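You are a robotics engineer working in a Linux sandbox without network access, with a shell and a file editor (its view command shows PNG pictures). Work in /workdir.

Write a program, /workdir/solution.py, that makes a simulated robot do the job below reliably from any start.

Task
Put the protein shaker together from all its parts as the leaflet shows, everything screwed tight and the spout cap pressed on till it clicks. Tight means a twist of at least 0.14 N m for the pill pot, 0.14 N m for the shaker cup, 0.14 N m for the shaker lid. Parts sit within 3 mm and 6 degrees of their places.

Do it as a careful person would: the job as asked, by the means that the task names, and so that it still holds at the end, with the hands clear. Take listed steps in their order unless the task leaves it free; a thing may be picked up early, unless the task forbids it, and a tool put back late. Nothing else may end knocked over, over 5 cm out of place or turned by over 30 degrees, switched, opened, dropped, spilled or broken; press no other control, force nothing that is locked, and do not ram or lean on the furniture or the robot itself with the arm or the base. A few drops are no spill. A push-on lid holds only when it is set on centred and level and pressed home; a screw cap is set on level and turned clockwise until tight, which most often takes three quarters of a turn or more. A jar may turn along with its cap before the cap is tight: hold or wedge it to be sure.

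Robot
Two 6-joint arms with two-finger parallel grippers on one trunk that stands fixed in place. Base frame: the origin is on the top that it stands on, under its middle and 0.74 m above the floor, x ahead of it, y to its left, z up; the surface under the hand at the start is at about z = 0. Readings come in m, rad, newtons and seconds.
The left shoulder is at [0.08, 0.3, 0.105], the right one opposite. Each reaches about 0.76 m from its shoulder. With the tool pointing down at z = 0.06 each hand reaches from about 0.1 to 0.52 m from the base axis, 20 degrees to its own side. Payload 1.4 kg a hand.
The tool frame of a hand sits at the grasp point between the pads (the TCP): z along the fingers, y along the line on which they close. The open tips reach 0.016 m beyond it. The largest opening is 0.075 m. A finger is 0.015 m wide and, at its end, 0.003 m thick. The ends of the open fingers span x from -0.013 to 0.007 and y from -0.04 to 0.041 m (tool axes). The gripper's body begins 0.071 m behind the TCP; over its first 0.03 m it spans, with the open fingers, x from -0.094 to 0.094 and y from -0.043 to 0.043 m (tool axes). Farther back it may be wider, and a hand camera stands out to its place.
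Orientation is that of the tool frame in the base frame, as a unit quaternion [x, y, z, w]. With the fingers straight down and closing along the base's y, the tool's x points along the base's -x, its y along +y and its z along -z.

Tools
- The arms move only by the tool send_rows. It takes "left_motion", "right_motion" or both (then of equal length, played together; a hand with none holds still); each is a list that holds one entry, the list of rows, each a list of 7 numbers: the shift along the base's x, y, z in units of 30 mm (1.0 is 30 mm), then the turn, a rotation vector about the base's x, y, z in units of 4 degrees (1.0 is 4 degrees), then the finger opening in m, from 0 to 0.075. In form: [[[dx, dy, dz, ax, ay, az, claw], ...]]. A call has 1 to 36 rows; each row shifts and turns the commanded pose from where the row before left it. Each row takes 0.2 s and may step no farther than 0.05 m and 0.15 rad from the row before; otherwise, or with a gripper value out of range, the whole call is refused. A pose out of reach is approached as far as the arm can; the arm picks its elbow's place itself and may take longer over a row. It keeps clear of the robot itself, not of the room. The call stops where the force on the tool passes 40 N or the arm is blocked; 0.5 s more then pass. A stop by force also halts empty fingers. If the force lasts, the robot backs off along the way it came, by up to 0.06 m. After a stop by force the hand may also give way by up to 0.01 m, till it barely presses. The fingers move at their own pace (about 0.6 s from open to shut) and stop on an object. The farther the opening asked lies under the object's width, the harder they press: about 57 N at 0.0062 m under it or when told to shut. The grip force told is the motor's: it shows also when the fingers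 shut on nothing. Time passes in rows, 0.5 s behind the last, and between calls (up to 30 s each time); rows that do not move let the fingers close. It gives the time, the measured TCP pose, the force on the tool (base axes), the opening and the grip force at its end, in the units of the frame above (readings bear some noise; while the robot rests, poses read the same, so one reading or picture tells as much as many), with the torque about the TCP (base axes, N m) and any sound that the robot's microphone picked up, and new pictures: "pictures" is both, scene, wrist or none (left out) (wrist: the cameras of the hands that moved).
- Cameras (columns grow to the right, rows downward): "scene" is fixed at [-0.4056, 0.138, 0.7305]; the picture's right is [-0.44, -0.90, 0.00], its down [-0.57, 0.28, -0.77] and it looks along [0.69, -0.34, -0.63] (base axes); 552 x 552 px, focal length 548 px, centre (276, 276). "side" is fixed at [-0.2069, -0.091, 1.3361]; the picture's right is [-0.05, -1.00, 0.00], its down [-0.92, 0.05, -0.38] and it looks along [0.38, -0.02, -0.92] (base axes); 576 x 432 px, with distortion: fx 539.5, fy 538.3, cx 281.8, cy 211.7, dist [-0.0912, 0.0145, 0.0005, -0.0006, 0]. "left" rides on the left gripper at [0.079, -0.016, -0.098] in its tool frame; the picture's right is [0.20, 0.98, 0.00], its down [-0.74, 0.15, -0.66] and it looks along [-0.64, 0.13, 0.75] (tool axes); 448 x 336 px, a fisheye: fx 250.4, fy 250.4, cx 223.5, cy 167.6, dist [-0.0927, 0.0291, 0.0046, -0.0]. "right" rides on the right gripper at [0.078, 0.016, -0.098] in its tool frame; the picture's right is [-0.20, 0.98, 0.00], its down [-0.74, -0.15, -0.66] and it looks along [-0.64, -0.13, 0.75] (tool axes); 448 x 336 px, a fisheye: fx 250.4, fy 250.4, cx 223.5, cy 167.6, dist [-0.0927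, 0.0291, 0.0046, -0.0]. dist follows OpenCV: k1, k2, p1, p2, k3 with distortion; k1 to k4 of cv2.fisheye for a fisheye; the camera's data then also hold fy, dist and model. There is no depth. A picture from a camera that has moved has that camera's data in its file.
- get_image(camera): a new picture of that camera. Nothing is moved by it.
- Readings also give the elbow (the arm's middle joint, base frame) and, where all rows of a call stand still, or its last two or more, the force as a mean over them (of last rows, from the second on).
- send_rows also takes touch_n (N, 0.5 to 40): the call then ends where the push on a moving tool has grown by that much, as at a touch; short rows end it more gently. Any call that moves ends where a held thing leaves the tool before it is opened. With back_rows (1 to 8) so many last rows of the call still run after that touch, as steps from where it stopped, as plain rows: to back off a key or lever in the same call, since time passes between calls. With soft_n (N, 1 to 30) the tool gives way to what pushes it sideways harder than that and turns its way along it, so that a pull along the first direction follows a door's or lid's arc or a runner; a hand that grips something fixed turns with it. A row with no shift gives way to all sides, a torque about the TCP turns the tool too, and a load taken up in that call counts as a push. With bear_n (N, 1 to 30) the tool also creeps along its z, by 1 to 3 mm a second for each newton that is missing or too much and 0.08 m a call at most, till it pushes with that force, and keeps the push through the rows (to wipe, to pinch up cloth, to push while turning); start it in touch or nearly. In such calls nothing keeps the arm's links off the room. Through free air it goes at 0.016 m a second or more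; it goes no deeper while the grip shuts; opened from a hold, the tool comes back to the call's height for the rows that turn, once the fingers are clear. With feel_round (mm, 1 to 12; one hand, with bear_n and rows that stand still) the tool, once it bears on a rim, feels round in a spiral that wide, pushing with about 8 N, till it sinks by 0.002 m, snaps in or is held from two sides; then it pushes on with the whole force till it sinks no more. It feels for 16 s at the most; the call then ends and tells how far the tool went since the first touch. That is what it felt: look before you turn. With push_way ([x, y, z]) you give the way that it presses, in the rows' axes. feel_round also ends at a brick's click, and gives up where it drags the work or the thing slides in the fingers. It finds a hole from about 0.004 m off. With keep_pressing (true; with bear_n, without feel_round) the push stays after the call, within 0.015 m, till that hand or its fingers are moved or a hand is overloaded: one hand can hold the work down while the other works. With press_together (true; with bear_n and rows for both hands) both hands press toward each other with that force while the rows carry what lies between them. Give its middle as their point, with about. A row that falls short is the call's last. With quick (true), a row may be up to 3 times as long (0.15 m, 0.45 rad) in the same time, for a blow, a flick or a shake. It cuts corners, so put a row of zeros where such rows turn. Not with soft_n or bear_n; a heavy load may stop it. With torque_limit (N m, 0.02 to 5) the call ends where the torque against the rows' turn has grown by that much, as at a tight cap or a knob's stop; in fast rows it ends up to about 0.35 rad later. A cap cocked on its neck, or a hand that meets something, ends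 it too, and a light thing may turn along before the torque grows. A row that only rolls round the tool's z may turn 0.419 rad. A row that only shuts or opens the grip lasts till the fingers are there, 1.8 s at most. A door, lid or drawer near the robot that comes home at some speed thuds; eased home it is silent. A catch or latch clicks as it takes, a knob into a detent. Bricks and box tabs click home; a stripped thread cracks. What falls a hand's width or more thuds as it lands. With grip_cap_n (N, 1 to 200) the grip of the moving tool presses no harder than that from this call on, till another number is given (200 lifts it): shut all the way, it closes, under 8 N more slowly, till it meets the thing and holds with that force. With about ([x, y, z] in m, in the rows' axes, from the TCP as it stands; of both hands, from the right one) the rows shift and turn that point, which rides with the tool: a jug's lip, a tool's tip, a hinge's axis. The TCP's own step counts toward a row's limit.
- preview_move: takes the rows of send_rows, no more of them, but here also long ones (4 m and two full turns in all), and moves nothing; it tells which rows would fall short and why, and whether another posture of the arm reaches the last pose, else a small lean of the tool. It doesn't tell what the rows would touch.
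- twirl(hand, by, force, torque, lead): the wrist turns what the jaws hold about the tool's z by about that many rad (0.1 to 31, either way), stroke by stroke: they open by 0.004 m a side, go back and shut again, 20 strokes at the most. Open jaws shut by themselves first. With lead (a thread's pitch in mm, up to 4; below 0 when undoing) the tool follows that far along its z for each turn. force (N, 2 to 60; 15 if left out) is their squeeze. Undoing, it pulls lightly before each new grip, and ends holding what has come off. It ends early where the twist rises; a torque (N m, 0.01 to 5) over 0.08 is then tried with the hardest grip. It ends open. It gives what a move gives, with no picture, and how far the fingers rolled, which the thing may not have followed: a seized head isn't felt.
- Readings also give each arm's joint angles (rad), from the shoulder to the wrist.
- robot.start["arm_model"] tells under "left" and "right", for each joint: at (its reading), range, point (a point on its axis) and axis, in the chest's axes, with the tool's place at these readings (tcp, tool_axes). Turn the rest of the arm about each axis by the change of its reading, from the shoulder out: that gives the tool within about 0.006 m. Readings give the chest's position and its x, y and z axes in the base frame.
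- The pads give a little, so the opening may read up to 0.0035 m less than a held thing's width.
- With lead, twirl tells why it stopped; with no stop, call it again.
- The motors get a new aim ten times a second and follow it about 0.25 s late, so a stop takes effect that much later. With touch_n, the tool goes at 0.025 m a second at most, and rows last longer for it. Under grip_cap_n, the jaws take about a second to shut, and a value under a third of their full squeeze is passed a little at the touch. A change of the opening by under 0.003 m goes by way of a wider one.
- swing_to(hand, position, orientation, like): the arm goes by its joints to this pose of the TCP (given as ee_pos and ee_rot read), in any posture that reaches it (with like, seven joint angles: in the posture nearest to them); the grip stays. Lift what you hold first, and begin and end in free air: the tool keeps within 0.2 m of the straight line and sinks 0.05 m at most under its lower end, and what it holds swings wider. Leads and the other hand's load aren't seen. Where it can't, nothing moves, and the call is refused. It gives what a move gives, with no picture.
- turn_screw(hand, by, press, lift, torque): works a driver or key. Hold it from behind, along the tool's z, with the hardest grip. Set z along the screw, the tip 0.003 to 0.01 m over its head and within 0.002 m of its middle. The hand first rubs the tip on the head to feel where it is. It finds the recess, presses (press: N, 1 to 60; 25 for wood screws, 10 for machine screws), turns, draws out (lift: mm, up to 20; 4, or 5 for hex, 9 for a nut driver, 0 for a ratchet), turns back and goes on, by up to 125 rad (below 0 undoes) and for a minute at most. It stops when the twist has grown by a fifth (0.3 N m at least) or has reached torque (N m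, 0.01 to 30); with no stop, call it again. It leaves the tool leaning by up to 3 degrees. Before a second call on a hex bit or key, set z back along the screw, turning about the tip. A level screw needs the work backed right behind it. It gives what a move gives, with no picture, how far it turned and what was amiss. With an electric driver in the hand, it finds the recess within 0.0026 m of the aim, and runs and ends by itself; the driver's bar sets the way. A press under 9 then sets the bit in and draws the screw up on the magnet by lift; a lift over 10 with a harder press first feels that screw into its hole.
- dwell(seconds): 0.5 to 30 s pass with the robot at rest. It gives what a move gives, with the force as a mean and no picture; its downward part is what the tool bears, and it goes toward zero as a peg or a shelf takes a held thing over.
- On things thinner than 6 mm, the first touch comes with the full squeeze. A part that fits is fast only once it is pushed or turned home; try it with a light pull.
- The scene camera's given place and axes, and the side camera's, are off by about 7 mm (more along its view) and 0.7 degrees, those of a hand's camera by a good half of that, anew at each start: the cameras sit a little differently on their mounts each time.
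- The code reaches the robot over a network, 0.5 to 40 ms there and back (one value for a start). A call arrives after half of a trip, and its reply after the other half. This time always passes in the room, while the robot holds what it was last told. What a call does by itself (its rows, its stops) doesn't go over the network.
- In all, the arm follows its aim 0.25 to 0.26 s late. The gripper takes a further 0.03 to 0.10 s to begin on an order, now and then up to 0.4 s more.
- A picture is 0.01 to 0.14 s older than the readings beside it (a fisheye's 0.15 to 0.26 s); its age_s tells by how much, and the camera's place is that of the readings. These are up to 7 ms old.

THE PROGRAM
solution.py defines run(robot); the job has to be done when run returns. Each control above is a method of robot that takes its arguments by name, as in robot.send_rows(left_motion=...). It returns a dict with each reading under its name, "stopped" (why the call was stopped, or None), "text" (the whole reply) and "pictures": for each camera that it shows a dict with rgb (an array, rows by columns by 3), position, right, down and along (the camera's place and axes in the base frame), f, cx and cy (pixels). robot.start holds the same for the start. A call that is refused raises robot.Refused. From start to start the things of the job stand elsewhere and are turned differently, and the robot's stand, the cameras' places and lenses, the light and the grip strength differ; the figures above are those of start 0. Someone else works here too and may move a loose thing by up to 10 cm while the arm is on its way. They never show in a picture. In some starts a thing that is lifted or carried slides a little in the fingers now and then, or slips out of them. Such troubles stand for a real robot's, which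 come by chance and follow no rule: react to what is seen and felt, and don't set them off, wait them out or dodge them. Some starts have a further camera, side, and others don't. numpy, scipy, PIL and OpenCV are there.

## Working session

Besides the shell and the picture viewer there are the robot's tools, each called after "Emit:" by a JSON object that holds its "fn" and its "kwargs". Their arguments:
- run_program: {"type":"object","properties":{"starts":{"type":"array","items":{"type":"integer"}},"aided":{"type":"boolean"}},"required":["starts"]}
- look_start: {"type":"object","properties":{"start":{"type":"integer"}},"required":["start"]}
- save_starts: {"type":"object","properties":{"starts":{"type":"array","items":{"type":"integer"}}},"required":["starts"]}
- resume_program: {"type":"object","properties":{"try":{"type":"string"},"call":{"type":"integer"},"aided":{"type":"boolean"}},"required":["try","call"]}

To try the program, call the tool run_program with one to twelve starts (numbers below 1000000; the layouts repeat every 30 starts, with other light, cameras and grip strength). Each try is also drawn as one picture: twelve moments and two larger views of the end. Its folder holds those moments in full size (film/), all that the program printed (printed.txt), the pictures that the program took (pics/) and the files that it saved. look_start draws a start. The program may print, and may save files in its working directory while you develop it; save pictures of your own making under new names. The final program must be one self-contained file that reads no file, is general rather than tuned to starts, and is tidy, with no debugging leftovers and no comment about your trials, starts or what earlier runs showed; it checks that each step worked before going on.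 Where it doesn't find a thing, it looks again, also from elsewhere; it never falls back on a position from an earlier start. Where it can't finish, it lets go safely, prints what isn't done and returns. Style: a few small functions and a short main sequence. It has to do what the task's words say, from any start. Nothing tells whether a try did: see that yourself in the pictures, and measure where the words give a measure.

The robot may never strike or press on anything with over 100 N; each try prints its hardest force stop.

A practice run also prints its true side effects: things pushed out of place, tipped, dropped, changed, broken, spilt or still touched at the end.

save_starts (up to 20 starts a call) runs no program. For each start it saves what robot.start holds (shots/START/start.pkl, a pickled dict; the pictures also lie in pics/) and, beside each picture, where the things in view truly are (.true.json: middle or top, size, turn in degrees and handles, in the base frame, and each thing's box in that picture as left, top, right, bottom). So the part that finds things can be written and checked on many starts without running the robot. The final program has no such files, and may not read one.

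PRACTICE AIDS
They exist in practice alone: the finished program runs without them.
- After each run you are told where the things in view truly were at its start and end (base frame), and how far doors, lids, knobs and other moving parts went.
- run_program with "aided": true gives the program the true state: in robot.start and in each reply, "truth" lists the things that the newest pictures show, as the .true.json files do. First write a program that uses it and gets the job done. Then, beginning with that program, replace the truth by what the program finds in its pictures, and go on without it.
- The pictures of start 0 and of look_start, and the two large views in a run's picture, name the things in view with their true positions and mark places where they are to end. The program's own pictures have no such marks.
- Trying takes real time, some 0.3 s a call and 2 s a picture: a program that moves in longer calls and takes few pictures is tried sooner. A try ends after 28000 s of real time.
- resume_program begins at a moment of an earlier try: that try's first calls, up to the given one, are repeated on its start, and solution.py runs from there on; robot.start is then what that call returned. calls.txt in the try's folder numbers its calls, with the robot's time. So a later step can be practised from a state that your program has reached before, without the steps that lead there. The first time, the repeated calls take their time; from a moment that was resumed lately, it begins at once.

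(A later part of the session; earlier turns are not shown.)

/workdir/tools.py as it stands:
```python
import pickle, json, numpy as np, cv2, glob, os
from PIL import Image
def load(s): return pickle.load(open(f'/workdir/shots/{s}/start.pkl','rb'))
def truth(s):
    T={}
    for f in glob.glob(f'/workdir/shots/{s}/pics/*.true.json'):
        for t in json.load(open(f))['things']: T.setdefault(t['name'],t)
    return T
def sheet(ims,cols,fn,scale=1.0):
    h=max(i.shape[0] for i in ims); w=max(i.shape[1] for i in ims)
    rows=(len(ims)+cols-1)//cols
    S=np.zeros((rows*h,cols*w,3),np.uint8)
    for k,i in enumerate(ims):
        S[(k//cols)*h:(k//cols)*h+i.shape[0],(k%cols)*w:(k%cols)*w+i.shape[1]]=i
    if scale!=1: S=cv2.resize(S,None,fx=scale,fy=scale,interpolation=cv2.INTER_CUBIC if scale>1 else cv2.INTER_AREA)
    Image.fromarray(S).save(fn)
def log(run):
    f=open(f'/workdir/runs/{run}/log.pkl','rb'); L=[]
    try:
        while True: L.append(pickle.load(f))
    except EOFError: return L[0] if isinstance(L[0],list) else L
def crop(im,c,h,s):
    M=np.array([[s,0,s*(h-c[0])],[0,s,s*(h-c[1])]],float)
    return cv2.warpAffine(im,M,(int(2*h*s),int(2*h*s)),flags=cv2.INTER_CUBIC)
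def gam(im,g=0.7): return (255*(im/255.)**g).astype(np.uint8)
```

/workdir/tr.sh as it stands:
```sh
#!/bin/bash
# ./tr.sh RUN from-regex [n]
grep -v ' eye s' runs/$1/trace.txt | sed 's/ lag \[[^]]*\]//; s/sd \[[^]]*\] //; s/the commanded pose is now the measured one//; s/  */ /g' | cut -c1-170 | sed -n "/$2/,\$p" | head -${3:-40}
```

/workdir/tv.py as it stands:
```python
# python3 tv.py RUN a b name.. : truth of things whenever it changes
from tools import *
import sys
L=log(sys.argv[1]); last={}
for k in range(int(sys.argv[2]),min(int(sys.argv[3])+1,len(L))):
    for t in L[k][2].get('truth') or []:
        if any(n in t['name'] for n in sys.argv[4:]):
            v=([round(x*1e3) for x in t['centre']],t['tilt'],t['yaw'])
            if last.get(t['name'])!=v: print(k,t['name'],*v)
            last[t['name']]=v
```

```bash
cd /workdir && cat src/6_bench.py
```

```text
# ---------------------------------------------------------------- what is known of the bench

class Bench:
    """The arms and all that stands round them.

    A Kalman filter keeps the errors of the arms' joints and the places of the parts, from what the hands see."""

    def __init__(self, robot):
        self.robot, self.state = robot, np.r_[ERRORS, ERRORS, np.zeros(2 * len(PARTS))]
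        self.doubt = np.diag(np.r_[ERROR_SPREAD, ERROR_SPREAD, np.ones(2 * len(PARTS))]**2)
        self.arms = [Arm(robot, 'left', self.state[:12]), Arm(robot, 'right', self.state[12:24])]
        self.shaker, self.done, self.turned = stack(PARTS[:1]), 1, 0.0
        self.standing, self.traces, self.lifted = {}, {}, None
        self.fixed = [name for name in ('scene', 'side') if name in robot.start['pictures']]
        self.views = [View(robot.start['pictures'][name]) for name in self.fixed]
        self.views += [arm.view(fresh=False) for arm in self.arms]
        self.surroundings = Surroundings(self.views)

    def other(self, arm):
        return self.arms[arm is self.arms[0]]

    @property
    def lost(self):
        """The parts whose places are not known."""
        known = [*self.standing, *(arm.load for arm in self.arms)]
        return [part for part in (self.shaker, *PARTS[self.done:]) if part not in known]

    @property
    def floor(self):
        """The height that the arms keep above: that of the tallest part that might stand or lie anywhere."""
        return max([0.012] + [min(part.height, 0.06 if part in self.traces else 1) for part in self.lost]) + 0.008

    def slot(self, part):
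        return 24 + 2 * (PARTS.index(part) if part in PARTS else 0) + np.arange(2)

    def pose(self, part):
        return shift(*self.state[self.slot(part)]) @ self.standing[part]

    def perched(self, part):
        """Whether a part lies on or in the shaker."""
        return part is not self.shaker and bool(norm((self.pose(part) - self.pose(self.shaker))[:2, 3]) < 0.025)

    def note(self, part, pose, doubt):
        """Takes a part to stand at a pose, and forgets where it stood."""
        k, place = self.slot(part), apply(pose, part.middle)[:2]
        self.doubt[k], self.doubt[:, k], self.traces[part] = 0, 0, ()
        self.state[k], self.doubt[k, k], self.standing[part] = place, doubt**2, shift(*-place) @ pose

    def lose(self, part):
        """Forgets where a part stands. While it is lost, the arms still keep clear of that place."""
        if part in self.standing:
            self.traces[part] = self.posts(part)
            del self.standing[part]

    def build(self, done, gap=0.0):
        """Takes so many parts to be put together, the last of them a gap over its seat."""
        before, self.shaker, self.done = self.shaker, stack(PARTS[:done], gap), done
        self.standing[self.shaker] = self.standing.pop(before)
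        self.standing.pop(PARTS[done - 1], None)

    def sensitivity(self, view, part, point):
        """How the place and the lean that a hand's camera sees of a part depend on the state."""
        arm, q = view.arm, view.arm.place(view)
        H, J, base = np.zeros((5, len(self.state))), arm.jacobian(q, point)[:5], np.eye(5)
        base[:3, 3:] = np.cross(np.eye(3)[:2], point - arm.base[:3, 3]).T
        H[:, 12 * self.arms.index(arm) + np.arange(12)] = -np.c_[J, J @ sag(q), base]
        H[[X, Y], self.slot(part)] = 1
        return H

    def learn(self, view, part, seen):
        """Takes in a sighting of a part on the table. Gives what is left of the miss, or None if it cannot be one."""
        rest = turn(Z, heading(seen.pose) - heading(self.standing[part])) @ self.standing[part]
        pose = shift(*self.state[self.slot(part)]) @ rest
        point, expected = (apply(T, np.array([0, 0, seen.height])) for T in (seen.pose, pose))
        H, ray = self.sensitivity(view, part, point), np.r_[seen.ray, 0, 0]
        miss = np.r_[point - expected, np.cross(pose[:3, Z], seen.pose[:3, Z])[:2]]
        noise = seen.doubt + np.outer(ray, ray) * 0.012**2 + np.diag([(0.0045 * norm(ray))**2] * 3 + [0.015**2] * 2)
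        weights = inv(H @ self.doubt @ H.T + noise)
        if miss @ weights @ miss > 25:
            return None
        gain = self.doubt @ H.T @ weights
        self.state += gain @ miss
        self.doubt -= gain @ H @ self.doubt
        self.standing[part] = rest
        left = (noise @ weights @ miss)[:3]
        return left - seen.ray * (left @ seen.ray) / (seen.ray @ seen.ray)

    def hiding(self, but):
        """The shapes that may hide things in a picture."""
        return [(self.surroundings.boards, self.surroundings.leaflet)] + [
            (part.shape, self.pose(part)) for part in self.standing if part not in but]

    def measure(self, view, near=0.4, strict=0.35):
        """Measures the parts that a hand's picture shows where they are thought to be. Gives what learn gave for each."""
        seen = {}
        self.doubt[range(24), range(24)] += (0.01 * np.tile(ERROR_SPREAD, 2))**2
        for part in sorted(self.standing, key=lambda p: norm(self.pose(p)[:3, 3] - view.eye)):
            pose = self.pose(part)
            H = self.sensitivity(view, part, pose[:3, 3])[:3]
            if norm(apply(pose, part.corners) - view.eye, axis=1).min() < near:
                spread = 0.004 + 2 * np.sqrt(np.trace(H @ self.doubt @ H.T))
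                others = self.hiding([part])
                sighting = fit_part(view, part, pose, min(spread, 0.03), others, 0.05)
                colour = max(contrast(view, part, sighting.pose, others), tint(view, part, sighting.pose, others))
                note_score(part, sighting.score, colour)
                if sighting.score > max(strict - 0.25 * colour, 0.19):
                    seen[part] = self.learn(view, part, sighting)
        view.arm.place(view)
        return {part: left for part, left in seen.items() if left is not None}

    def map_table(self, view):
        """Marks the table as bare where a hand's picture shows it so, and round the parts."""
        bare = (seen_from_above(view, 'green', 0) > 0.5) & (norm(MAP - view.eye, axis=-1) < 0.6)
        for part in self.standing:
            bare |= norm(MAP - self.pose(part)[:3, 3], axis=-1) < part.reach + 0.03
        self.surroundings.mark_bare(bare)

    def room(self, arm, q, *args, **options):
        """How far the arm keeps from everything, from the stops of its joints and from its full stretch."""
        read = q - arm.error(q)
        slack, bend = np.minimum(read - LOWEST, HIGHEST - read).min(-1) - 0.06, q[..., 2] - 0.24
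        return np.fmin(self.gaps(arm, q, *args, **options).min(-1), np.minimum(0.15 * slack, 0.065 * bend**2 - 0.004))

    def gaps(self, arm, q, opening=OPEN, skip=(), floor=-0.004, other=None):
        """How far each ball of the arm keeps from everything at the angles q; -1 where they are NaN."""
        valid = ~np.isnan(q).any(-1)
        centres, radii = arm.balls(q[valid], opening, skip)
        posts = np.array([(0.06, 0.3 * arm.side, 0.062, 0.15), (0.06, -0.3 * arm.side, 0.062, 0.15), (-0.01, 0, 0.07, 0.7)]
                         + [post for part in self.standing if part not in skip for post in self.posts(part)]
                         + [post for part in self.lost if part not in skip for post in self.traces.get(part, ())])
        aside = np.hypot(centres[..., X, None] - posts[:, X], centres[..., Y, None] - posts[:, Y]) - posts[:, 2]
        above = centres[..., Z, None] - posts[:, 3]
        gaps = np.where(np.minimum(aside, above) > 0, np.hypot(aside, above), np.maximum(aside, above))
        own = norm(centres[:, :, None] - centres[:, None, :3], axis=-1) - [0.06, 0.04, 0.04]
        gaps[..., 0] = np.minimum(gaps[..., 0], own.min(-1))
        gaps[:, :8, 0] = 1
        gaps[:, WRIST, 0] = np.minimum(gaps[:, WRIST, 0], norm(centres[:, WRIST, :2] - arm.base[:2, 3], axis=1))
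        over = radii + (centres[..., Z] - radii - floor) * np.where(np.arange(len(radii)) < BODY, 1, 4)
        over[:, :3] = 1
        gaps = np.minimum.reduce([gaps.min(-1), over, self.surroundings.distance(centres)])
        partner = self.other(arm)
        places, sizes = partner.balls(*((partner.q, partner.read('width')) if other is None else (other, 0.058)), skip)
        apart = (cdist(centres.reshape(-1, 3), places) - sizes - shyness(sizes)).min(1).reshape(gaps.shape)
        gaps = np.minimum(gaps, apart - shyness(radii))
        for place in arm.shunned:
            gaps = np.minimum(gaps, radii + 0.1 * norm((q[valid] - place) * LEVERS, axis=1)[:, None] - 0.015)
        gaps[:, 0] = 1
        every = np.full(valid.shape + radii.shape, -1.0)
        every[valid] = gaps - radii
        return every

    def posts(self, part):
        """Upright cylinders (x, y, radius, height) that cover a part; the shaker's also cover the next part if it is lost."""
        cover, pose = cover_of(part), self.pose(part)
        top = apply(pose, part.corners)[:, Z].max()
        if part is self.shaker:
            top += sum(other.height for other in PARTS[self.done:][:1] if other in self.lost)
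        return np.unique(np.c_[apply(pose, cover[:, :3])[:, :2], cover[:, 3], np.full(len(cover), top)].round(4), axis=0)


def shyness(radii):
    """How much further the robot wants balls of its two arms apart; the fingers may come close."""
    return 0.009 * ramp(radii, 0.013, 0.02)


# ---------------------------------------------------------------- getting about

def carry(arm, foot, side):
    """The pose of the tool, with a given heading, that has the load upright with its foot at a point."""
    return shift(*np.transpose(foot)) @ turn(Z, side - heading(inv(arm.held))) @ inv(arm.held)


def stations(arm):
    """Angles of the arm with the hand well above the table."""
    bearing, reach, z, tilt, swing = grid(np.arange(-100, 101, 20) * DEG, [0.16, 0.24, 0.32, 0.4], [0.15, 0.24, 0.33],
                                          np.array([0, 20, 45]) * DEG, np.array([-60, 0, 60]) * DEG).T
    q = arm.solve(shift(*arm.base[:2, 3], z) @ turn(Z, bearing) @ shift(reach) @ turn(Z, swing) @ turn(Y, np.pi - tilt))
    return q[~np.isnan(q).any(1)]


class Pathfinder:
    """Finds ways for an arm that keep a margin from everything, or near their ends as much as there is at these.

    With level, the load stays upright."""

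    def __init__(self, bench, arm, goal, margin, level):
        self.bench, self.arm, self.ends, self.margin, self.level = bench, arm, np.array([arm.q, goal]), margin, level
        self.at_ends = self.gaps(self.ends)

    def gaps(self, q):
        arm = self.arm
        return self.bench.gaps(arm, q, max(arm.opening, arm.read('width')), floor=self.bench.floor)

    def steadied(self, q):
        """The angles near q that have the load as upright as the joints let it be; NaN if that is not enough."""
        if not self.level:
            return q
        arm, tool = self.arm, chain(q, self.arm.base)[-1]
        level = angles(carry(arm, (tool @ arm.held)[:, :3, 3], heading(tool)), arm.base)
        q = np.clip(np.where(np.isnan(level), q, level), LOWEST + 0.04 + arm.error(q), HIGHEST - 0.04 + arm.error(q))
        return np.where(keeps_upright(arm, q)[:, None], q, np.nan)

    def walk(self, a, b):
        return self.steadied(np.linspace(a, b, int(np.abs(a - b).max() / 0.06) + 2))

    def check(self, q):
        """Whether the arm may be at each of some angles, and how much room it has there."""
        gaps, gone = self.gaps(q), cdist(np.nan_to_num(q) * LEVERS, self.ends * LEVERS)[..., None]
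        least = np.minimum(self.margin, (self.at_ends + 1.6 * self.margin * gone).min(1)) - 0.003
        return (gaps >= least).all(1), gaps.min(1)

    def toll(self, a, b):
        allowed, room = self.check(self.walk(a, b))
        return 1 + 4 * np.exp(-room / 0.02).mean() if allowed.all() else np.inf

    def cheapest(self, nodes):
        """The best way from the first node to the second. Tolls are worked out only for legs that seem to pay."""
        cost, known = cdist(nodes * LEVERS, nodes * LEVERS) + 0.1, set()
        while True:
            total, before = dijkstra(cost, indices=1, return_predecessors=True)
            if np.isinf(total[0]):
                return None
            way = [0]
            while way[-1] != 1:
                way.append(before[way[-1]])
            legs = list(zip(way, way[1:]))
            if known.issuperset(legs):
                return np.vstack([self.walk(nodes[a], nodes[b]) for a, b in legs])
            for a, b in set(legs) - known:
                cost[a, b] = cost[b, a] = cost[a, b] * self.toll(nodes[a], nodes[b])
                known |= {(a, b), (b, a)}

    def explore(self):
        """Grows a tree of ways from each end at random, and gives the nodes that join them if they meet."""
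        chance, trees = np.random.default_rng(0), [[[end]] for end in self.ends]
        for k in range(1500):
            aim = trees[k % 2][chance.integers(len(trees[k % 2]))][-1] + chance.normal(size=6) * chance.uniform(0.1, 1)
            aim, met = np.clip(aim, LOWEST + 0.12, HIGHEST - 0.12), []
            for tree in (trees[k % 2], trees[1 - k % 2]):
                way = tree[np.argmin(norm((np.array([way[-1] for way in tree]) - aim) * LEVERS, axis=1))]
                q = self.walk(way[-1], aim)
                free = np.cumprod(self.check(q)[0]).sum()
                if free < 2:
                    break
                aim = q[free - 1]
                tree.append(way + [aim])
                met += tree[-1][1:]
                if free == len(q) and tree is not trees[k % 2]:
                    return np.array(met)
        return np.zeros((0, 6))

    def route(self):
        """Closely spaced angles from where the arm is to the goal, or None."""
        arm, ends = self.arm, self.ends
        raised = arm.solve(shift(z=np.array([0.04, 0.08, 0.12]))[:, None] @ chain(ends, arm.base)[-1]).reshape(-1, 6)
        free = self.steadied(stations(arm))
        free = free[np.argsort(cdist(free, ends).sum(1))]
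        free = free[self.gaps(free).min(1) > 0.025]
        nodes = np.vstack([ends, raised[self.check(raised)[0]], free[:20], free[20::12]])
        way = self.cheapest(nodes)
        return self.cheapest(np.vstack([nodes, self.explore()])) if way is None else way


def keeps_upright(arm, q):
    return (chain(q, arm.base)[-1] @ arm.held)[..., Z, Z] > np.cos(10 * DEG)


def move(bench, arm, goal):
    """Takes an arm to some angles: on a wide way with its load upright if there is one, else on a narrow one."""
    if np.abs(goal - arm.q).max() < 0.02:
        return
    level = bool(arm.load) and keeps_upright(arm, np.array([arm.q, goal])).all()
    filled = arm.load is bench.shaker and bench.done > 1
    for margin, level in dict.fromkeys([(0.012, level), (0.012, level and filled), (0.004, level and filled)]):
        finder = Pathfinder(bench, arm, goal, margin, level)
        way = finder.route() if finder.at_ends[1].min() > -0.02 else None
        note_route(finder, way)
        if way is not None:
            arm.follow(way, pace=0.35 if filled or margin < 0.01 else 0.8, rest=2)
            arm.aim = arm.reading
            return
    arm.shunned.append(goal)
    raise NoWay(f'no free way for the {arm.name} arm')


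def travel(bench, arm, pose):
    goal = arm.solve(pose)
    if np.isnan(goal).any():
        raise NoWay(f'the {arm.name} arm cannot reach')
    move(bench, arm, goal)


def resting_place(bench, arm):
    """Angles at which the arm is folded up, clear of things and out of the other's way."""
    bearing, reach, z, tilt = grid(np.arange(-90, 91, 10) * DEG, [0.15, 0.19], [0.24, 0.3, 0.36], [35 * DEG, 50 * DEG]).T
    poses = shift(*arm.base[:2, 3], z) @ turn(Z, bearing) @ shift(reach) @ turn(Y, np.pi - tilt)
    q, away = arm.solve(poses), np.minimum(arm.side * poses[:, Y, 3], 0.35)
    return q[np.argmax(np.minimum(bench.room(arm, q), 0.04) + 0.15 * away - 0.01 * np.abs(bearing) - 0.02 * z)]


def park(bench, arm):
    arm.rest = resting_place(bench, arm)
    move(bench, arm, arm.rest)


# ---------------------------------------------------------------- looking for the parts

def claims_of(bench, part, views, others, rests):
    """The likeliest places of a part, each weighed by how well all the pictures bear it out: (weight, place, pose)."""
    found = [candidate for view in views for rest in rests
             for candidate in candidates(view, part, rest, others, bench.surroundings.in_front)]
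    claims = []
    for like, pose in sorted(found, key=lambda candidate: -candidate[0]):
        place = apply(pose, part.middle)[:2]
        if like > 0.06 and len(claims) < 3 and all(norm(place - claim[1]) > 0.04 for claim in claims):
            near = [view for view in views if not view.fisheye or norm(view.eye[:2] - place) < 0.45]
            claims.append((like**2 + sum(likeness(view, part, pose, 0.02, others)[0]**2 for view in near), place, pose))
    return claims


def identify(bench, parts, views, fallen=False):
    """Notes each part where the pictures show it best; of two parts that claim one place, the likelier."""
    taken = [apply(bench.pose(part), part.middle)[:2] for part in bench.standing if part not in parts]
    claims = [(*claim, part) for part in parts
              for claim in claims_of(bench, part, views, bench.hiding(parts), part.rests if fallen else part.rests[:1])]
    missing = set(parts)
    for weight, place, pose, part in sorted(claims, key=lambda claim: -claim[0]):
        note_claim(part, weight, place)
        if part in missing and weight > 0.04 and all(norm(place - other) > 0.04 for other in taken):
            bench.note(part, pose, 0.02)
            missing.remove(part)
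            taken.append(place)


def look_round(bench, arm, points, count, been):
    """Takes pictures of points on the table from several sides, the least seen first."""
    views, weights = [], np.ones(len(points))
    for _ in range(count):
        q = stations(arm)
        room = bench.room(arm, q, floor=bench.floor)
        q = q[room > min(0.03, room.max() - 0.005)]
        x, y, z = np.moveaxis(apply(inv(chain(q, arm.base)[-1] @ arm.mount), points), -1, 0)
        shown = (np.abs(x) < z) & (-0.65 * z < y) & (y < np.where(np.abs(x) < 0.15 * z, 0.4, -0.1) * z)
        worth = shown * ramp(np.sqrt(x**2 + y**2 + z**2), 0.6, 0.25)
        k = np.argmax(np.sqrt(worth @ weights + 0.01) * np.minimum(cdist(q, been + [arm.q]).min(1), 1.5))
        been.append(q[k])
        weights *= 1 - 0.6 * worth[k]
        with suppress(NoWay):
            move(bench, arm, q[k])
        views.append(arm.view())
    park(bench, arm)
    return views


def search(bench, parts, count, fallen=False):
    """Finds parts and measures their places, looking from further places while one is missing. Gives the pictures."""
    middle = grid(np.arange(0.15, 0.5, 0.15), [-0.15, 0.15], [0.0])
    anywhere = np.array([p for p in MAP[::20, ::20].reshape(-1, 3) if bench.surroundings.in_front(p)])
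    been, views = {arm: [] for arm in bench.arms}, []
    for attempt in range(3):
        for arm in bench.arms:
            park(bench, arm)
        views += [View(bench.robot.get_image(camera=name)['pictures'][name]) for name in bench.fixed]
        identify(bench, parts, views, fallen)
        points = [bench.pose(part)[:3, 3] for part in parts if part in bench.standing]
        points = np.vstack(points + [anywhere if attempt or len(points) < len(parts) else middle[:len(points) - 1]])
        close = [view for arm in bench.arms for view in look_round(bench, arm, points, count + attempt, been[arm])]
        views += close
        identify(bench, parts, views, fallen)
        seen = set().union(*(bench.measure(view) for view in close))
        for view in close:
            view.arm.place(view)
            bench.map_table(view)
        parts = [part for part in parts if part not in seen]
        if not parts:
            break
    if not set(parts) <= set(bench.standing):
        raise Trouble('cannot find the ' + ' or the '.join(part.name for part in parts))
    return views


def survey(bench, _):
    """Finds everything, and with that the errors of the arms."""
    parts = [bench.shaker] + PARTS[1:]
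    identify(bench, parts, bench.views)
    for arm in bench.arms:
        bench.map_table(*look_round(bench, arm, grid([0.05, 0.15], arm.side * np.array([0.48, 0.56]), [0.0]), 1, []))
    bench.surroundings.review(search(bench, parts, 6))
```

```bash
cd /workdir && cat src/5_arm.py; ./tr.sh 038_start52 '==' 42; echo; ./tr.sh 038_start58 '==' 24
```

```text
# ---------------------------------------------------------------- the arms

STIFFNESS = np.array([400, 480, 320, 13, 13, 13])

# An arm's errors, as expected and their spread: six joints, the sag of the wrist, the base's place and its lean.
ERRORS = np.r_[np.array([0, 0.5, 0.3, 0, 0, 0, 0.8]) * DEG, 0, 0, 0, 0, -0.9 * DEG]
ERROR_SPREAD = np.r_[np.array([0.5, 0.7, 0.7, 2, 2, 4, 0.3]) * DEG, 0.009, 0.006, 0.003, 0.4 * DEG, 0.4 * DEG]


class Arm:
    """One arm. Its poses are true ones: the errors of its joints' readings, as far as known, are allowed for."""

    def __init__(self, robot, name, errors):
        self.robot, self.name, self.errors, self.side = robot, name, errors, 1 if name == 'left' else -1
        self.plinth, self.reply, self.opening = shift(0.06, 0.3 * self.side, 0.1053), robot.start, OPEN
        self.aim, self.target, self.rest, self.load, self.held = self.reading, self.pose, self.q, None, None
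        self.shunned, self.rays, self.snapped, self.span = [], [], False, 0.0
        self.mount, _ = find_mount(robot.start['pictures'][name], self.reading, self.read('width'))

    def read(self, what):
        return np.array(self.reply[f'{self.name}_{what}'])

    @property
    def joints(self):
        """The angles as read."""
        a = np.delete(self.read('joint angles'), 2) - [0, 0, 0, 0, np.pi / 2, 0]
        return a * [-self.side, 1, 1, 1, -self.side, -self.side]

    @property
    def reading(self):
        return chain(self.joints, self.plinth)[-1]

    @property
    def base(self):
        return self.plinth @ nudge(np.r_[self.errors[7:], 0], np.zeros(3))

    @property
    def q(self):
        return self.joints + self.error(self.joints)

    @property
    def pose(self):
        return chain(self.q, self.base)[-1]

    def error(self, q):
        """True less read angles."""
        return self.errors[:6] + self.errors[6] * sag(q)

    def solve(self, poses):
        """The true angles for poses of the tool; NaN where they are out of reach."""
        q = angles(poses, self.base)
        read = q - self.error(q)
        return np.where(np.all((read > LOWEST + 0.04) & (read < HIGHEST - 0.04), -1, keepdims=True), q, np.nan)

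    def jacobian(self, q, point):
        """How a point that rides with the tool shifts, and how it turns, with each joint."""
        joints = [(T[:3, axis], T[:3, 3]) for T, axis in zip(chain(q, self.base), AXES)]
        return np.array([np.r_[np.cross(axis, point - origin), axis] for axis, origin in joints]).T

    def balls(self, q, opening, skip=()):
        """Centres and radii of balls that cover the arm and what it carries."""
        fingers = [(FINGER_BALLS + [0, opening / 2, 0, 0]) * [1, side, 1, 1] for side in (-1, 1)]
        hand = [HAND_BALLS * [1, -self.side, 1, 1]] + fingers
        if self.load and self.load not in skip:
            cover = cover_of(self.load)
            hand.append(np.c_[apply(self.held, cover[:, :3]), cover[:, 3]])
        frames, links = chain(q, self.base), {**LINK_BALLS, 6: np.vstack(hand)}
        return (np.concatenate([apply(frames[k], b[:, :3]) for k, b in links.items()], -2),
                np.concatenate([b[:, 3] for b in links.values()]))

    def send(self, aims, rest=1, **options):
        """Plays read poses as rows, and then rests. Raises Trouble if the arm is stopped or falls short, and shuns that place."""
        steps = [difference(A, B) / ([0.03] * 3 + [4 * DEG] * 3) for A, B in zip([self.aim, *aims], aims)]
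        rows = [[*map(float, step), float(self.opening)] for step in steps + [np.zeros(6)] * rest]
        self.aim = aims[-1] if len(aims) else self.aim
        for first in range(0, len(rows), 36):
            try:
                self.reply = self.robot.send_rows(**{f'{self.name}_motion': [rows[first:first + 36]]}, **options)
            except self.robot.Refused as refusal:
                self.reply = {**self.robot.dwell(seconds=0.5), 'stopped': str(refusal)}
            text, stop = self.reply['text'], self.reply['stopped'] or ''
            self.snapped |= 'snap' in text or 'click' in text
            if stop or 'out of reach' in text:
                self.aim, self.target = self.reading, self.pose
                self.shunned += [self.q] * ('torque' not in stop and 'held thing' not in stop)
                raise Trouble(stop or f'the {self.name} arm cannot reach')
        if self.load and self.read('width') < self.span - 0.003:
            self.span = self.read('width')
            raise Trouble(f'the {self.load.name} has slipped')

    def follow(self, path, pace=1.0, push=0.0, **options):
        """Goes through closely spaced true angles. With push, the tool bears down with that many newtons."""
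        if np.isnan(path).any():
            raise Trouble(f'the {self.name} arm cannot reach')
        poses = chain(path, self.base)[-1]
        self.target = poses[-1]
        bearing = np.array([-push * self.jacobian(q, T[:3, 3])[Z] / STIFFNESS for q, T in zip(path, poses)])
        path = np.vstack([angles(self.aim, self.plinth), (path - self.error(path) + bearing)[1:]])
        poses = chain(path, self.plinth)[-1]
        steps = np.array([difference(A, B) for A, B in zip(poses, poses[1:])])
        effort = np.maximum(norm(steps[:, :3], axis=1) / 0.035, norm(steps[:, 3:], axis=1) / 0.125) / pace
        done = np.r_[0, np.cumsum(effort + 1e-9)]
        marks = np.linspace(0, done[-1], int(done[-1]) + 2)[1:]
        path = np.stack([np.interp(marks, done, joint) for joint in path.T], 1)
        self.send(chain(path, self.plinth)[-1], **options)

    def glide(self, pose, **options):
        """Goes to a pose on a straight line."""
        start = self.target
        twist = difference(start, pose)
        poses = np.array([nudge(s * twist, start[:3, 3]) @ start for s in np.linspace(0, 1, 12)])
        self.follow(angles(poses, self.base), **options)

    def trim(self, axes):
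        """Makes up along some axes for what the readings say the load, or else the tool, is still off its target."""
        for _ in range(5):
            miss = ((self.target - self.pose) @ (np.eye(4) if self.load is None else self.held))[:3, 3] * axes
            if norm(miss * [1, 1, 0.4]) < 0.0004:
                break
            self.aim = shift(*-0.8 * miss) @ self.aim
            self.glide(self.target, rest=0)

    def home_in(self, pose, axes=(1, 1, 1), pace=0.3):
        self.glide(pose, pace=pace)
        self.trim(axes)

    def grip(self, opening, force=200, **options):
        self.opening = min(opening, OPEN)
        self.send([], grip_cap_n=force, **options)

    def view(self, fresh=True):
        """A picture from the hand's camera, with the hand itself masked out."""
        if fresh:
            self.send([], pictures='wrist')
        view = View(self.reply['pictures'][self.name], self.mount)
        view.arm, view.read = self, self.joints
        self.place(view)
        self.blot(view)
        return view

    def blot(self, view):
        """Masks out those parts of the hand that are nearer to a camera than the fingertips are."""
        finger = np.vstack([FINGER, [(0.008, 0.022, -0.07), (-0.045, 0, -0.07)]]) + [0, self.read('width') / 2, 0]
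        for body in (finger, finger * [1, -1, 1], grid([-0.09, 0.008], np.linspace(-0.06, 0.06, 5), [-0.068, -0.1])):
            body = apply(self.pose, body)
            if norm(body.mean(0) - view.eye) < norm(self.pose[:3, 3] - view.eye) + 0.01:
                cv2.fillConvexPoly(view.free, cv2.convexHull(np.round(view.project(body)).astype(np.int32)), 0)
        view.free = cv2.erode(view.free, np.ones((3, 3)))

    def place(self, view):
        """Sets the camera's pose of one of this arm's pictures by what is known now, and gives its true angles."""
        q = view.read + self.error(view.read)
        view.pose = chain(q, self.base)[-1] @ self.mount
        return q


def sag(q):
    """How the joints of the wrist give way to the weight of the hand."""
    pitch, swing, shares = q[..., 1:4].sum(-1), q[..., 4], np.zeros_like(q)
    shares[..., 3], shares[..., 4] = np.sin(pitch) * np.cos(swing), 0.55 * np.cos(pitch) * np.sin(swing)
    return shares


def cover_of(part):
    """Balls (x, y, z, radius) that cover a part."""
    heights = np.linspace(0.01, max(part.height - 0.015, 0.01), int(part.height / 0.025) + 1)
    return np.array([(0, 0, z, part.radius) for z in heights]
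                    + [(x, 0, z1 / 2, r1) for _, r1, _, z1, x in part.shape.tubes if x])

#0 == survey t 0
#74 == choose_site t 242
#74 relocate shaker right -0.985 0.314
#77 look right shaker [-0.2 -0.1 0. ] score 0.22 colour 1.00
#85 TEXT stopped in row 5 (right hand): the held thing left the tool; 
#85 PRINT Trouble: stopped in row 5 (right hand): the held thing left the tool; .
#103 watch [-135. 5.] 0.230 worth 3.6 room 0.040 clear 0.607
#105 watch [ 30. -10.] 0.230 worth 3.2 room 0.025 clear 0.691
#107 watch [-105. 35.] 0.190 worth 3.1 room 0.023 clear 0.540
#110 rests shaker [ 0. 90. 180.] [50.4 8.1 28.2] true tilt 0
#110 relocate shaker right -0.985 0.311
#112 look right shaker [-0. 0. -0.] score 0.22 colour 1.00
#118 LOAD NOT SEEN score 0.22
#125 relocate shaker right 0.308 0.312
#126 look right shaker [-0.1 -0. -0. ] score 0.29 colour 0.93
#138 relocate shaker right 0.304 0.289
#138 relocate shaker left 0.304 0.288
#138 == put_on scoop t 421
#140 look right scoop None score 0.05 colour 0.00
#140 PRINT Trouble: the scoop is not where it was.
#155 watch [-30. 5.] 0.230 worth 3.0 room 0.026 clear 0.204
#157 watch [90. 5.] 0.230 worth 3.4 room 0.026 clear 0.349
#159 watch [120. 20.] 0.230 worth 3.7 room 0.036 clear 0.349
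#162 rests shaker [ 0. 90. 180.] [45.9 8.2 21.3] true tilt 0
#178 look left scoop [-0.1 -0.1 0. ] score 0.49 colour 0.91
#190 watch [75. 30.] 0.350 worth 2.4 room 0.025 clear 0.039
#199 l [ 0.1 0.1 61. ] F [ 1.7 -3.6 1.2] Tz -0.060 w 0.0107 true [ 0. 0. 59.] tilt 0 0 yaw 14.0 -109.0
#204 l [-0.4 -0.8 53.9] F [ 0.9 -1.6 0.6] Tz -0.030 w 0.0107 true [-1. 0. 51.] tilt 0 0 yaw 14.0 -109.0
#212 l [-0.3 -1. 48.7] F [ 0. -0.3 0.5] Tz -0.040 w 0.0107 true [-1. -1. 46.] tilt 0 0 yaw 14.0 -109.0
#223 l [-0.7 -0.1 39.3] F [ 1.2 -2.2 0.3] Tz 0.010 w 0.0107 true [-1. 0. 37.] tilt 0 0 yaw 15.0 -109.0
#229 l lowered [0. 0. 1.] F [ 0.6 -1.8 3.8] Tz 0.000 w 0.0107 true [-1. 0. 0.] tilt 0 0 yaw 15.0 -109.0
#233 l seated [0.3 0.6 2.6] F [ 0.4 -0.5 -2. ] Tz 0.030 w 0.0157 true [-1. 0. 0.] tilt 0 0 yaw 15.0 -109.0
#233 == put_on pill pot t 646
#237 look right pill pot [-0. -0.2 -0. ] score 0.43 colour 1.00
#250 watch [-45. 42.] 0.230 worth 1.9 room 0.020 clear 0.011
#260 r [ 0.7 1.2 25.5] F [-0.5 -0.4 -1. ] Tz -0.030 w 0.0568 true [ 1. 2. 25.] tilt 0 0 yaw 68.0 -109.0
#263 r [-0.5 -0.5 16.7] F [2.2 2.8 0.1] Tz -0.030 w 0.0568 true [ 0. 0. 16.] tilt 0 0 yaw 68.0 -109.0
#270 r [ 0.2 -0.2 11.5] F [-0.3 1. -1.3] Tz 0.010 w 0.0568 true [ 1. 1. 12.] tilt 0 0 yaw 68.0 -109.0
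#276 r [-1.1 -0.8 6.2] F [-1.1 0.2 0.9] Tz 0.030 w 0.0568 true [-1. 0. 6.] tilt 0 0 yaw 68.0 -109.0
#277 r lowered [0. 0. 4.5] F [ 0.2 -0.4 0.4] Tz 0.000 w 0.0568 true [-1. -1. 6.] tilt 0 0 yaw 68.0 -109.0
#281 l seated [-0.9 -0.4 5. ] F [ 0.6 0.3 -0.7] Tz 0.020 w 0.0745 true [0. 0. 5.] tilt 0 0 yaw 68.0 -109.0
#281 == tighten pill pot t 714

#0 == survey t 0
#105 == choose_site t 317
#105 relocate shaker right -0.985 0.315
#108 look right shaker None score 0.04 colour 0.20
#108 PRINT Trouble: the shaker is not where it was.
#123 relocate shaker right 0.320 0.314
#123 relocate shaker left 0.320 0.314
#123 == put_on scoop t 383
#123 relocate scoop right -0.012 0.017
#124 TEXT right hand out of reach, approached as far as the arm can: row 15 (row 15: the arm would meet the robot's body; short by 0.008 m and 0.035 rad)
#124 PRINT Trouble: the right arm cannot reach.
#139 relocate scoop right -0.012 0.017
#140 TEXT right hand out of reach, approached as far as the arm can: row 15 (row 15: the arm would meet the robot's body; short by 0.008 m and 0.017 rad)
#140 PRINT Trouble: the right arm cannot reach.
#155 relocate scoop right -0.012 0.017
#158 look right scoop [0.4 0.3 0.5] score 0.46 colour 1.00
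#177 look right scoop [ 0.1 0.1 -0. ] score 0.45 colour 1.00
#190 watch [-45. 42.] 0.280 worth 2.5 room 0.050 clear 0.039
#199 r [ 1.8 -0.5 61.2] F [-1.1 0.6 -0.7] Tz 0.030 w 0.0107 true [ 2. -1. 60.] tilt 0 0 yaw 90.0 -100.0
#207 r [ 0.8 -0.4 53.9] F [ 1.4 -0.4 -0.1] Tz 0.010 w 0.0107 true [ 0. -1. 52.] tilt 0 0 yaw 90.0 -100.0
#215 r [ 1.3 0.2 48.4] F [-3.1 0.2 -0.5] Tz 0.020 w 0.0107 true [ 1. 0. 47.] tilt 0 0 yaw 90.0 -100.0
#221 r [ 0.1 -0.4 41.6] F [1.3 0.5 1.1] Tz -0.010 w 0.0107 true [ 0. 0. 39.] tilt 0 0 yaw 90.0 -100.0
#224 r lowered [0. 0. 1.] F [-2.7 -1. 0.8] Tz -0.010 w 0.0107 true [0. 0. 0.] tilt 0 0 yaw 90.0 -100.0
#228 l seated [-0.4 -0.6 0.4] F [0.1 1.7 0.5] Tz -0.010 w 0.075 true [-1. 0. 0.] tilt 0 0 yaw 90.0 -101.0
```

```bash
cd /workdir && echo 52; python3 tv.py 038_start52 70 180 'powder pot' scoop; echo 58; python3 tv.py 038_start58 95 130 'powder pot'; echo 46; python3 tv.py 038_start46 20 110 'powder pot'; python3 tv.py 038_start46 590 625 grid; grep -n -B6 -A3 'cannot reach' runs/038_start52/trace.txt runs/038_start59/trace.txt | cut -c1-260
```

```text
52
70 powder pot [207, -427, 25] 0 -138.0
70 powder scoop [231, -1, 22] 0 17.0
117 powder pot [209, -429, 74] 0 -138.0
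119 powder pot [301, -37, 76] 0 -108.0
121 powder pot [301, -34, 35] 0 -108.0
122 powder pot [300, -34, 28] 0 -108.0
123 powder pot [301, -34, 25] 0 -109.0
131 powder pot [301, -34, 72] 0 -109.0
134 powder pot [301, -34, 32] 0 -109.0
135 powder pot [301, -34, 25] 0 -109.0
139 powder scoop [240, -57, 22] 0 17.0
58
95 powder pot [430, -169, 25] 0 -105.0
107 powder pot [381, -212, 25] 0 -100.0
46
20 powder pot [564, 114, 25] 0 86.0
100 powder pot [564, 115, 25] 0 86.0
101 powder pot [564, 115, 77] 0 86.0
103 powder pot [333, -196, 61] 2 12.0
105 powder pot [342, -210, 44] 3 11.0
106 powder pot [337, -202, 25] 1 11.0
107 powder pot [337, -202, 25] 0 12.0
590 mixing grid [111, -15, 10] 0 -161.0
runs/038_start52/trace.txt-60-#281 l seated sd [0.7 0.6 1.1] [-0.9 -0.4  5. ] lag [-0.3  0.  -0.4] F [ 0.6  0.3 -0.7] Tz 0.020 w 0.0745 true [0. 0. 5.] tilt 0 0 yaw 68.0 -109.0
runs/038_start52/trace.txt-61-#281 == tighten pill pot t 714
runs/038_start52/trace.txt-62-#281 twist right 3.247 [-45.  62.  15. -35.]
runs/038_start52/trace.txt-63-#285 look right shaker [-0.  0.  0.] score 0.57 colour 0.94
runs/038_start52/trace.txt-64-#293 r hold [0. 0. 0.] lag [0.3 0.5 0.1] F [-2.1 -0.4 -0.5] Tz -0.020 w 0.057 true [302. -32.   0.] tilt 0 0 yaw -109.0 165.0
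runs/038_start52/trace.txt-65-#294 TEXT left hand out of reach, approached as far as the arm can: row 20 (row 20: the arm would meet the other arm; short by 0.012 m and 0.035 rad)
runs/038_start52/trace.txt:66:#294 PRINT Trouble: the left arm cannot reach.
runs/038_start52/trace.txt-67-#311 watch [-30.   5.] 0.230 worth 3.1 room 0.030 clear 0.209
runs/038_start52/trace.txt-68-#313 watch [90.  5.] 0.230 worth 3.4 room 0.030 clear 0.351
runs/038_start52/trace.txt-69-#315 watch [120.  35.] 0.230 worth 3.8 room 0.027 clear 0.351
--
runs/038_start59/trace.txt-120-#445 r lowered [0.  0.  4.5] lag [0.5 1.6 0.5] F [-0.2  0.8  3.1] Tz -0.030 w 0.0566 true [0.  0.  5.5] tilt 0 0 yaw -171.0 -94.0
runs/038_start59/trace.txt-121-#449       l eye s 0.44 0.54 [-0.1 -0.7  4.2]
runs/038_start59/trace.txt-122-#449 l seated sd [1.3 8.6 1.7] [-0.1 -0.6  4.2] lag [ 0.2 -0.3  0.2] F [ 1.  -1.2  0.6] Tz 0.010 w 0.0751 true [0.  0.  5.5] tilt 0 0 yaw -171.0 -94.0
runs/038_start59/trace.txt-123-#449 == tighten cup t 712
runs/038_start59/trace.txt-124-#449 twist right 11.146 [-150.   60.  -90. -130.]
runs/038_start59/trace.txt-125-#452 TEXT right hand out of reach, approached as far as the arm can: row 6 (row 6: the arm would meet the robot's body; short by 0.014 m and 0.07 rad)
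runs/038_start59/trace.txt:126:#452 PRINT Trouble: the right arm cannot reach.
runs/038_start59/trace.txt-127-#469 twist left 7.833 [45. 45. 85. 45.]
runs/038_start59/trace.txt-128-#472 look left shaker [-0.6 -0.   0.3] score 0.65 colour 0.34
runs/038_start59/trace.txt-129-#476 l hold [0. 0. 0.] lag [ 0.  -0.4  1. ] F [ 0.2 -0.6  0.1] Tz 0.000 w 0.0573 true [149. -75.   0.] tilt 0 0 yaw 19.0 -171.0
```

```bash
cd /workdir && cat src/3_vision.py; cat replay.py; cat state.py
```

```text
# ---------------------------------------------------------------- fitting shapes to pictures

Sighting = namedtuple('Sighting', 'pose score height ray doubt')
TABLE = -0.17 - 0.1j  # the table's green, as the logarithms of red and blue over green


def camera_pose(picture):
    u, _, vt = np.linalg.svd(np.array([picture['right'], picture['down'], picture['along']]).T)
    return frame(picture['position'], u @ vt)


def ramp(value, zero, one):
    return np.clip((value - zero) / (one - zero), 0, 1)


def colour_cast(chroma):
    """How far off the table's colour is in a picture: it is the greenest of the common colours."""
    edges = np.linspace(-0.205, 0.205, 42)
    counts = np.histogram2d((chroma - TABLE).real, (chroma - TABLE).imag, [edges, edges])[0]
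    red, blue = grid(edges[1:] - 0.005, edges[1:] - 0.005).T
    k = np.argmax((cv2.GaussianBlur(counts, (0, 0), 1.5).ravel() - 10) * np.exp(-12 * red - 6 * blue))
    return red[k] + 1j * blue[k] if counts.sum() > 5000 else 0


def colour_maps(image):
    """For each colour, how much each pixel looks like it, from 0 to 1."""
    light = np.log(image + 4)
    chroma = light[..., 0] - light[..., 1] + 0.04 + 1j * (light[..., 2] - light[..., 1])
    chroma -= colour_cast(chroma[light[..., 1] > 3.7])
    strength = np.abs(chroma)

    def hue(angle, within):
        return ramp(np.abs(np.angle(chroma * np.exp(-1j * angle * DEG))) / DEG, within + 8, within)

    maps = {name: hue(angle, within) * ramp(strength, least, least + 0.12) for name, angle, within, least in
            (('red', -5, 15, 0.2), ('orange', -48, 16, 0.25), ('yellow', -80, 12, 0.2), ('teal', 180, 14, 0.25),
             ('blue', 130, 28, 0.2))}
    maps['green'] = hue(-150, 25) * ramp(strength, 0.05, 0.1) * ramp(strength, 0.5, 0.4)
    shade = light.max(-1) - np.average(light[..., 1], weights=maps['green'] * ramp(light[..., 1], 3.5, 4.2) + 1e-3)
    grey = ramp(strength, 0.25, 0.15) * (1 - maps['green'])
    maps['black'] = np.maximum(grey * ramp(shade, 0.4, 0.1), ramp(shade, -0.5, -0.9) * ramp(strength, 0.5, 0.35))
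    maps['white'] = grey * ramp(shade, -0.3, 0.2)
    maps['paper'] = grey * ramp(shade, 0.15, 0.45)
    maps['green'] *= ramp(shade, -1.1, -0.8)
    return {name: values.astype(np.float32) for name, values in maps.items()}


class View:
    """One picture with its lens and its camera's pose."""

    def __init__(self, picture, pose=None):
        self.pose = camera_pose(picture) if pose is None else pose
        self.f = np.array([picture['f'], picture.get('fy', picture['f'])])
        self.centre = np.array([picture['cx'], picture['cy']], float)
        self.k, self.fisheye = np.array(picture.get('dist', np.zeros(5))), picture.get('model') == 'fisheye'
        self.image = cv2.GaussianBlur(picture['rgb'].astype(np.float32), (0, 0), 0.6)
        self.gx, self.gy = (cv2.Sobel(self.image, cv2.CV_32F, 1 - k, k, scale=1 / 8) for k in (0, 1))
        self.noise = float(np.median(norm(self.gx, axis=2))) + 0.3
        self.free, self.arm = np.pad(np.ones(np.subtract(self.image.shape[:2], 4), np.float32), 2), None
        if self.fisheye:
            rows, columns = np.indices(self.free.shape)
            self.free[np.hypot(columns - self.centre[0], rows - self.centre[1]) > 0.96 * self.f[0]] = 0

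    @cached_property
    def colours(self):
        return colour_maps(self.image)

    @property
    def eye(self):
        return self.pose[:3, 3]

    def project(self, points):
        v, k = (points - self.eye) @ self.pose[:3, :3], self.k
        r = np.hypot(v[..., X], v[..., Y]) + 1e-12
        t = np.arctan2(r, v[..., Z]) if self.fisheye else r / np.maximum(v[..., Z], 1e-3)
        s = t**2 if self.fisheye else np.minimum(t**2, 1)
        bent = t * (1 + s * (k[0] + s * (k[1] + s * k[2] * self.fisheye)))
        return v[..., :2] * (bent / r)[..., None] * self.f + self.centre

    def at(self, image, uv):
        where = np.asarray(uv, np.float32).reshape(len(uv), -1, 2)
        values = [cv2.remap(image, where[k:k + 30000], None, cv2.INTER_LINEAR) for k in range(0, len(uv), 30000)]
        return np.concatenate(values).reshape(uv.shape[:-1] + image.shape[2:])

    def normals(self, points, tangents):
        t = self.project(points + 1e-4 * tangents) - self.project(points)
        return t[..., ::-1] * [-1, 1] / (norm(t, axis=-1, keepdims=True) + 1e-12)

    def edge(self, uv, n):
        """How strong the picture's edge is across the normals n."""
        gx, gy = self.at(self.gx, uv), self.at(self.gy, uv)
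        across = norm(gx * n[..., :1] + gy * n[..., 1:], axis=-1)
        return np.maximum(across - norm(gy * n[..., :1] - gx * n[..., 1:], axis=-1), 0)

    def support(self, points, normals, shifts):
        """How well the picture's edges bear out an outline, for each of many shifts of it."""
        some = slice(None, None, len(points) // 70 + 1)
        e = self.edge(self.project(points[some] + shifts[:, None]), normals[some])
        return (e / (e + 6 * self.noise)).mean(1)

    def match(self, points, normals, reach):
        """Pixels along each normal to the best edge within reach, and that edge's weight."""
        s = np.arange(-reach - 0.5, reach + 0.6, 0.5)
        e = self.edge(self.project(points)[:, None] + s[:, None] * normals[:, None], normals[:, None])
        inner = e[:, 1:-1]
        worth = ((inner >= e[:, :-2]) & (inner > e[:, 2:])) * inner**2 / (inner**2 + (4 * self.noise)**2)
        i, k = np.arange(len(e)), np.argmax(worth * np.exp(-(s[1:-1] / reach)**2), 1)
        a, b, c = e[i, k], e[i, k + 1], e[i, k + 2]
        return s[k + 1] + np.clip(0.25 * (a - c) / (a - 2 * b + c - 1e-9), -0.25, 0.25), worth[i, k]


def unhidden(view, points, others):
    """Which points are in the picture and not behind other shapes."""
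    shown = view.at(view.free, view.project(points)) > 0.5
    for other, where in others:
        shown &= ~other.hides(apply(inv(where), points), apply(inv(where), view.eye), -0.3 * MM)
    return shown


def outline(view, shape, pose, others=()):
    """The edges of a shape that neither itself nor other shapes hide: points, and their normals in the picture."""
    eye = apply(inv(pose), view.eye)
    points, tangents = shape.lines(eye, 3 * norm(eye) / view.f[0])
    shown = ~shape.hides(points, eye, 0.3 * MM)
    points = apply(pose, points)
    shown &= unhidden(view, points, others)
    return points[shown], view.normals(points[shown], tangents[shown] @ pose[:3, :3].T)


def refine(view, edges, pose, pivot, leeway, firm=np.zeros(3)):
    """Moves a pose, but not along the direction firm, till the edges that belong to it lie on the picture's.

    Gives the pose, the share of the edges that were found, and the covariance of its twist about the pivot."""
    prior, moved = np.diag(np.array(leeway)**-2.0) + np.pad(np.outer(firm, firm), (0, 3)) / 0.0002**2, np.zeros(6)
    for reach in (3, 3, 2, 2, 1.5, 1.5):
        points, normals = edges(pose)
        if len(points) < 12:
            return pose, 0.0, inv(prior)
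        off, found = view.match(points, normals, reach)
        uv, middle = view.project(points), apply(pose, pivot)
        J = np.stack([((view.project(points + 1e-5 * e) - uv) * normals).sum(1) / 1e-5 for e in np.eye(3)], 1)
        J, step = np.c_[J, np.cross(points - middle, J)], np.zeros(6)
        for _ in range(3):
            weight = found / (1 + (3 * (off - J @ step) / reach)**2)
            doubt = inv(J.T @ (J * weight[:, None]) + prior)
            step = doubt @ (J.T @ (weight * off) - prior @ moved)
        pose, moved = nudge(step, middle) @ pose, moved + step
    return pose, weight.mean(), doubt


def fit(view, shape, pose, spread, others=(), lean=0.05, firm=False):
    """Finds a shape within about spread of a pose; with firm, at that pose's distance from the camera."""
    points, normals = outline(view, shape, pose, others)
    if len(points) < 12:
        return Sighting(pose, 0.0, 0.0, None, None)
    ray = points.mean(0) - view.eye
    axes = np.linalg.svd(ray[None])[2]
    across = np.linspace(-spread, spread, 2 * min(int(0.7 * spread * view.f[0] / norm(ray)) + 1, 18) + 1)
    shifts = grid([0] if firm else np.linspace(-spread, spread, 5), across, across) @ axes
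    best = shifts[np.argmax(view.support(points, normals, shifts) * (1 - 0.05 * norm(shifts, axis=1) / spread))]
    height = apply(inv(pose), points)[:, Z].mean()
    pose, score, doubt = refine(view, lambda T: outline(view, shape, T, others), shift(*best) @ pose,
                                np.array([0, 0, height]), [spread] * 3 + [lean, lean, 0.3], firm * axes[0])
    shown = len(points) / max(len(outline(view, shape, pose)[0]), len(points))
    return Sighting(pose, score * min(1, 4 * shown), height, ray + best, doubt[:5, :5])


def find_mount(picture, tool, opening):
    """The pose of a hand's camera in the tool frame, set right by where it sees its own fingers."""
    view = View(picture, inv(tool) @ camera_pose(picture))
    fingers = [(FINGER + [0, opening / 2, 0]) * [1, side, 1] for side in (-1, 1)]
    points, tangents = map(np.vstack, zip(*(line(a, b, MM) for f in fingers for a, b in zip(f, f[1:]))))
    shifts = grid(*[np.arange(-13, 14) * MM] * 3)
    start = shift(*shifts[np.argmax(view.support(points, view.normals(points, tangents), shifts))])
    pose, score, _ = refine(view, lambda T: (apply(T, points), view.normals(apply(T, points), tangents)), start,
                            np.zeros(3), [0.004] * 3 + [0.003] * 3)
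    return inv(pose) @ view.pose, score

# python3 replay.py RUN [first_call last_call]: re-runs solution.py on the recorded replies, draws the fits
import sys; from tools import *
RUN=sys.argv[1]; REC=log(RUN); LO_,HI_=(int(sys.argv[2]),int(sys.argv[3])) if len(sys.argv)>3 else (0,-1)
class Done(BaseException): pass
class Fake:
    Refused=ValueError
    def __init__(s): s.start=REC[0][2]; s.k=0
    def __getattr__(s,name):
        def f(**kw):
            s.k+=1
            if s.k>=len(REC) or (HI_>0 and s.k>HI_): raise Done
            if REC[s.k][0]!=name or set(kw)!=set(REC[s.k][1]): print('DIVERGED at',s.k,name,set(kw),set(REC[s.k][1])); raise Done
            return REC[s.k][2]
        return f
REPLAY=True
src=sys.argv[4] if len(sys.argv)>4 else 'solution.py'
exec(compile(open(src).read(),src,'exec'))
IMS=[]; _fit=fit; F=Fake()
def fit(view,shape,pose,spread,others=(),*a,**kw):
    s=_fit(view,shape,pose,spread,others,*a,**kw)
    if LO_<=F.k<=HI_ and s.doubt is not None:
        P0,_=outline(view,shape,pose,others); P,_=outline(view,shape,s.pose,others)
        if len(P):
            uv=view.project(P); c=(uv.min(0)+uv.max(0))/2; h=max(np.ptp(uv,axis=0).max()/2+10,25); z=110/h
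            im=gam(crop(np.clip(view.image,0,255).astype(np.uint8),c,h,z)).copy()[:219,:219]
            for u in (uv-c+h)*z: cv2.circle(im,(int(round(u[0])),int(round(u[1]))),1,(255,255,0),-1)
            cv2.putText(im,f'#{F.k} s{s.score:.2f} {(s.pose-pose)[:3,3]*1e3}',(2,14),0,0.38,(255,255,255),1); IMS.append(im)
    return s
try: run(F)
except Done: pass
if IMS: sheet(IMS[:24],6 if len(IMS)>4 else 4,'v/a.png')
# exec after setting RUN, UPTO: replays the run's own solution.py up to a call; leaves B (bench) and the module's names
import sys,io,contextlib; from tools import *
REC=log(RUN)
class Done(BaseException): pass
class Fake:
    Refused=ValueError
    def __init__(s): s.start=REC[0][2]; s.k=0
    def __getattr__(s,name):
        def f(**kw):
            s.k+=1
            if s.k>=len(REC) or s.k>UPTO: raise Done
            return REC[s.k][2]
        return f
REPLAY=True; exec(compile(open(f'runs/{RUN}/solution.py').read(),'old','exec'))
_B=Bench.__init__
def init(s,r):
    global B; B=s; _B(s,r)
Bench.__init__=init; F=Fake()
with contextlib.redirect_stdout(io.StringIO()):
    try: run(F)
    except Done: pass
```

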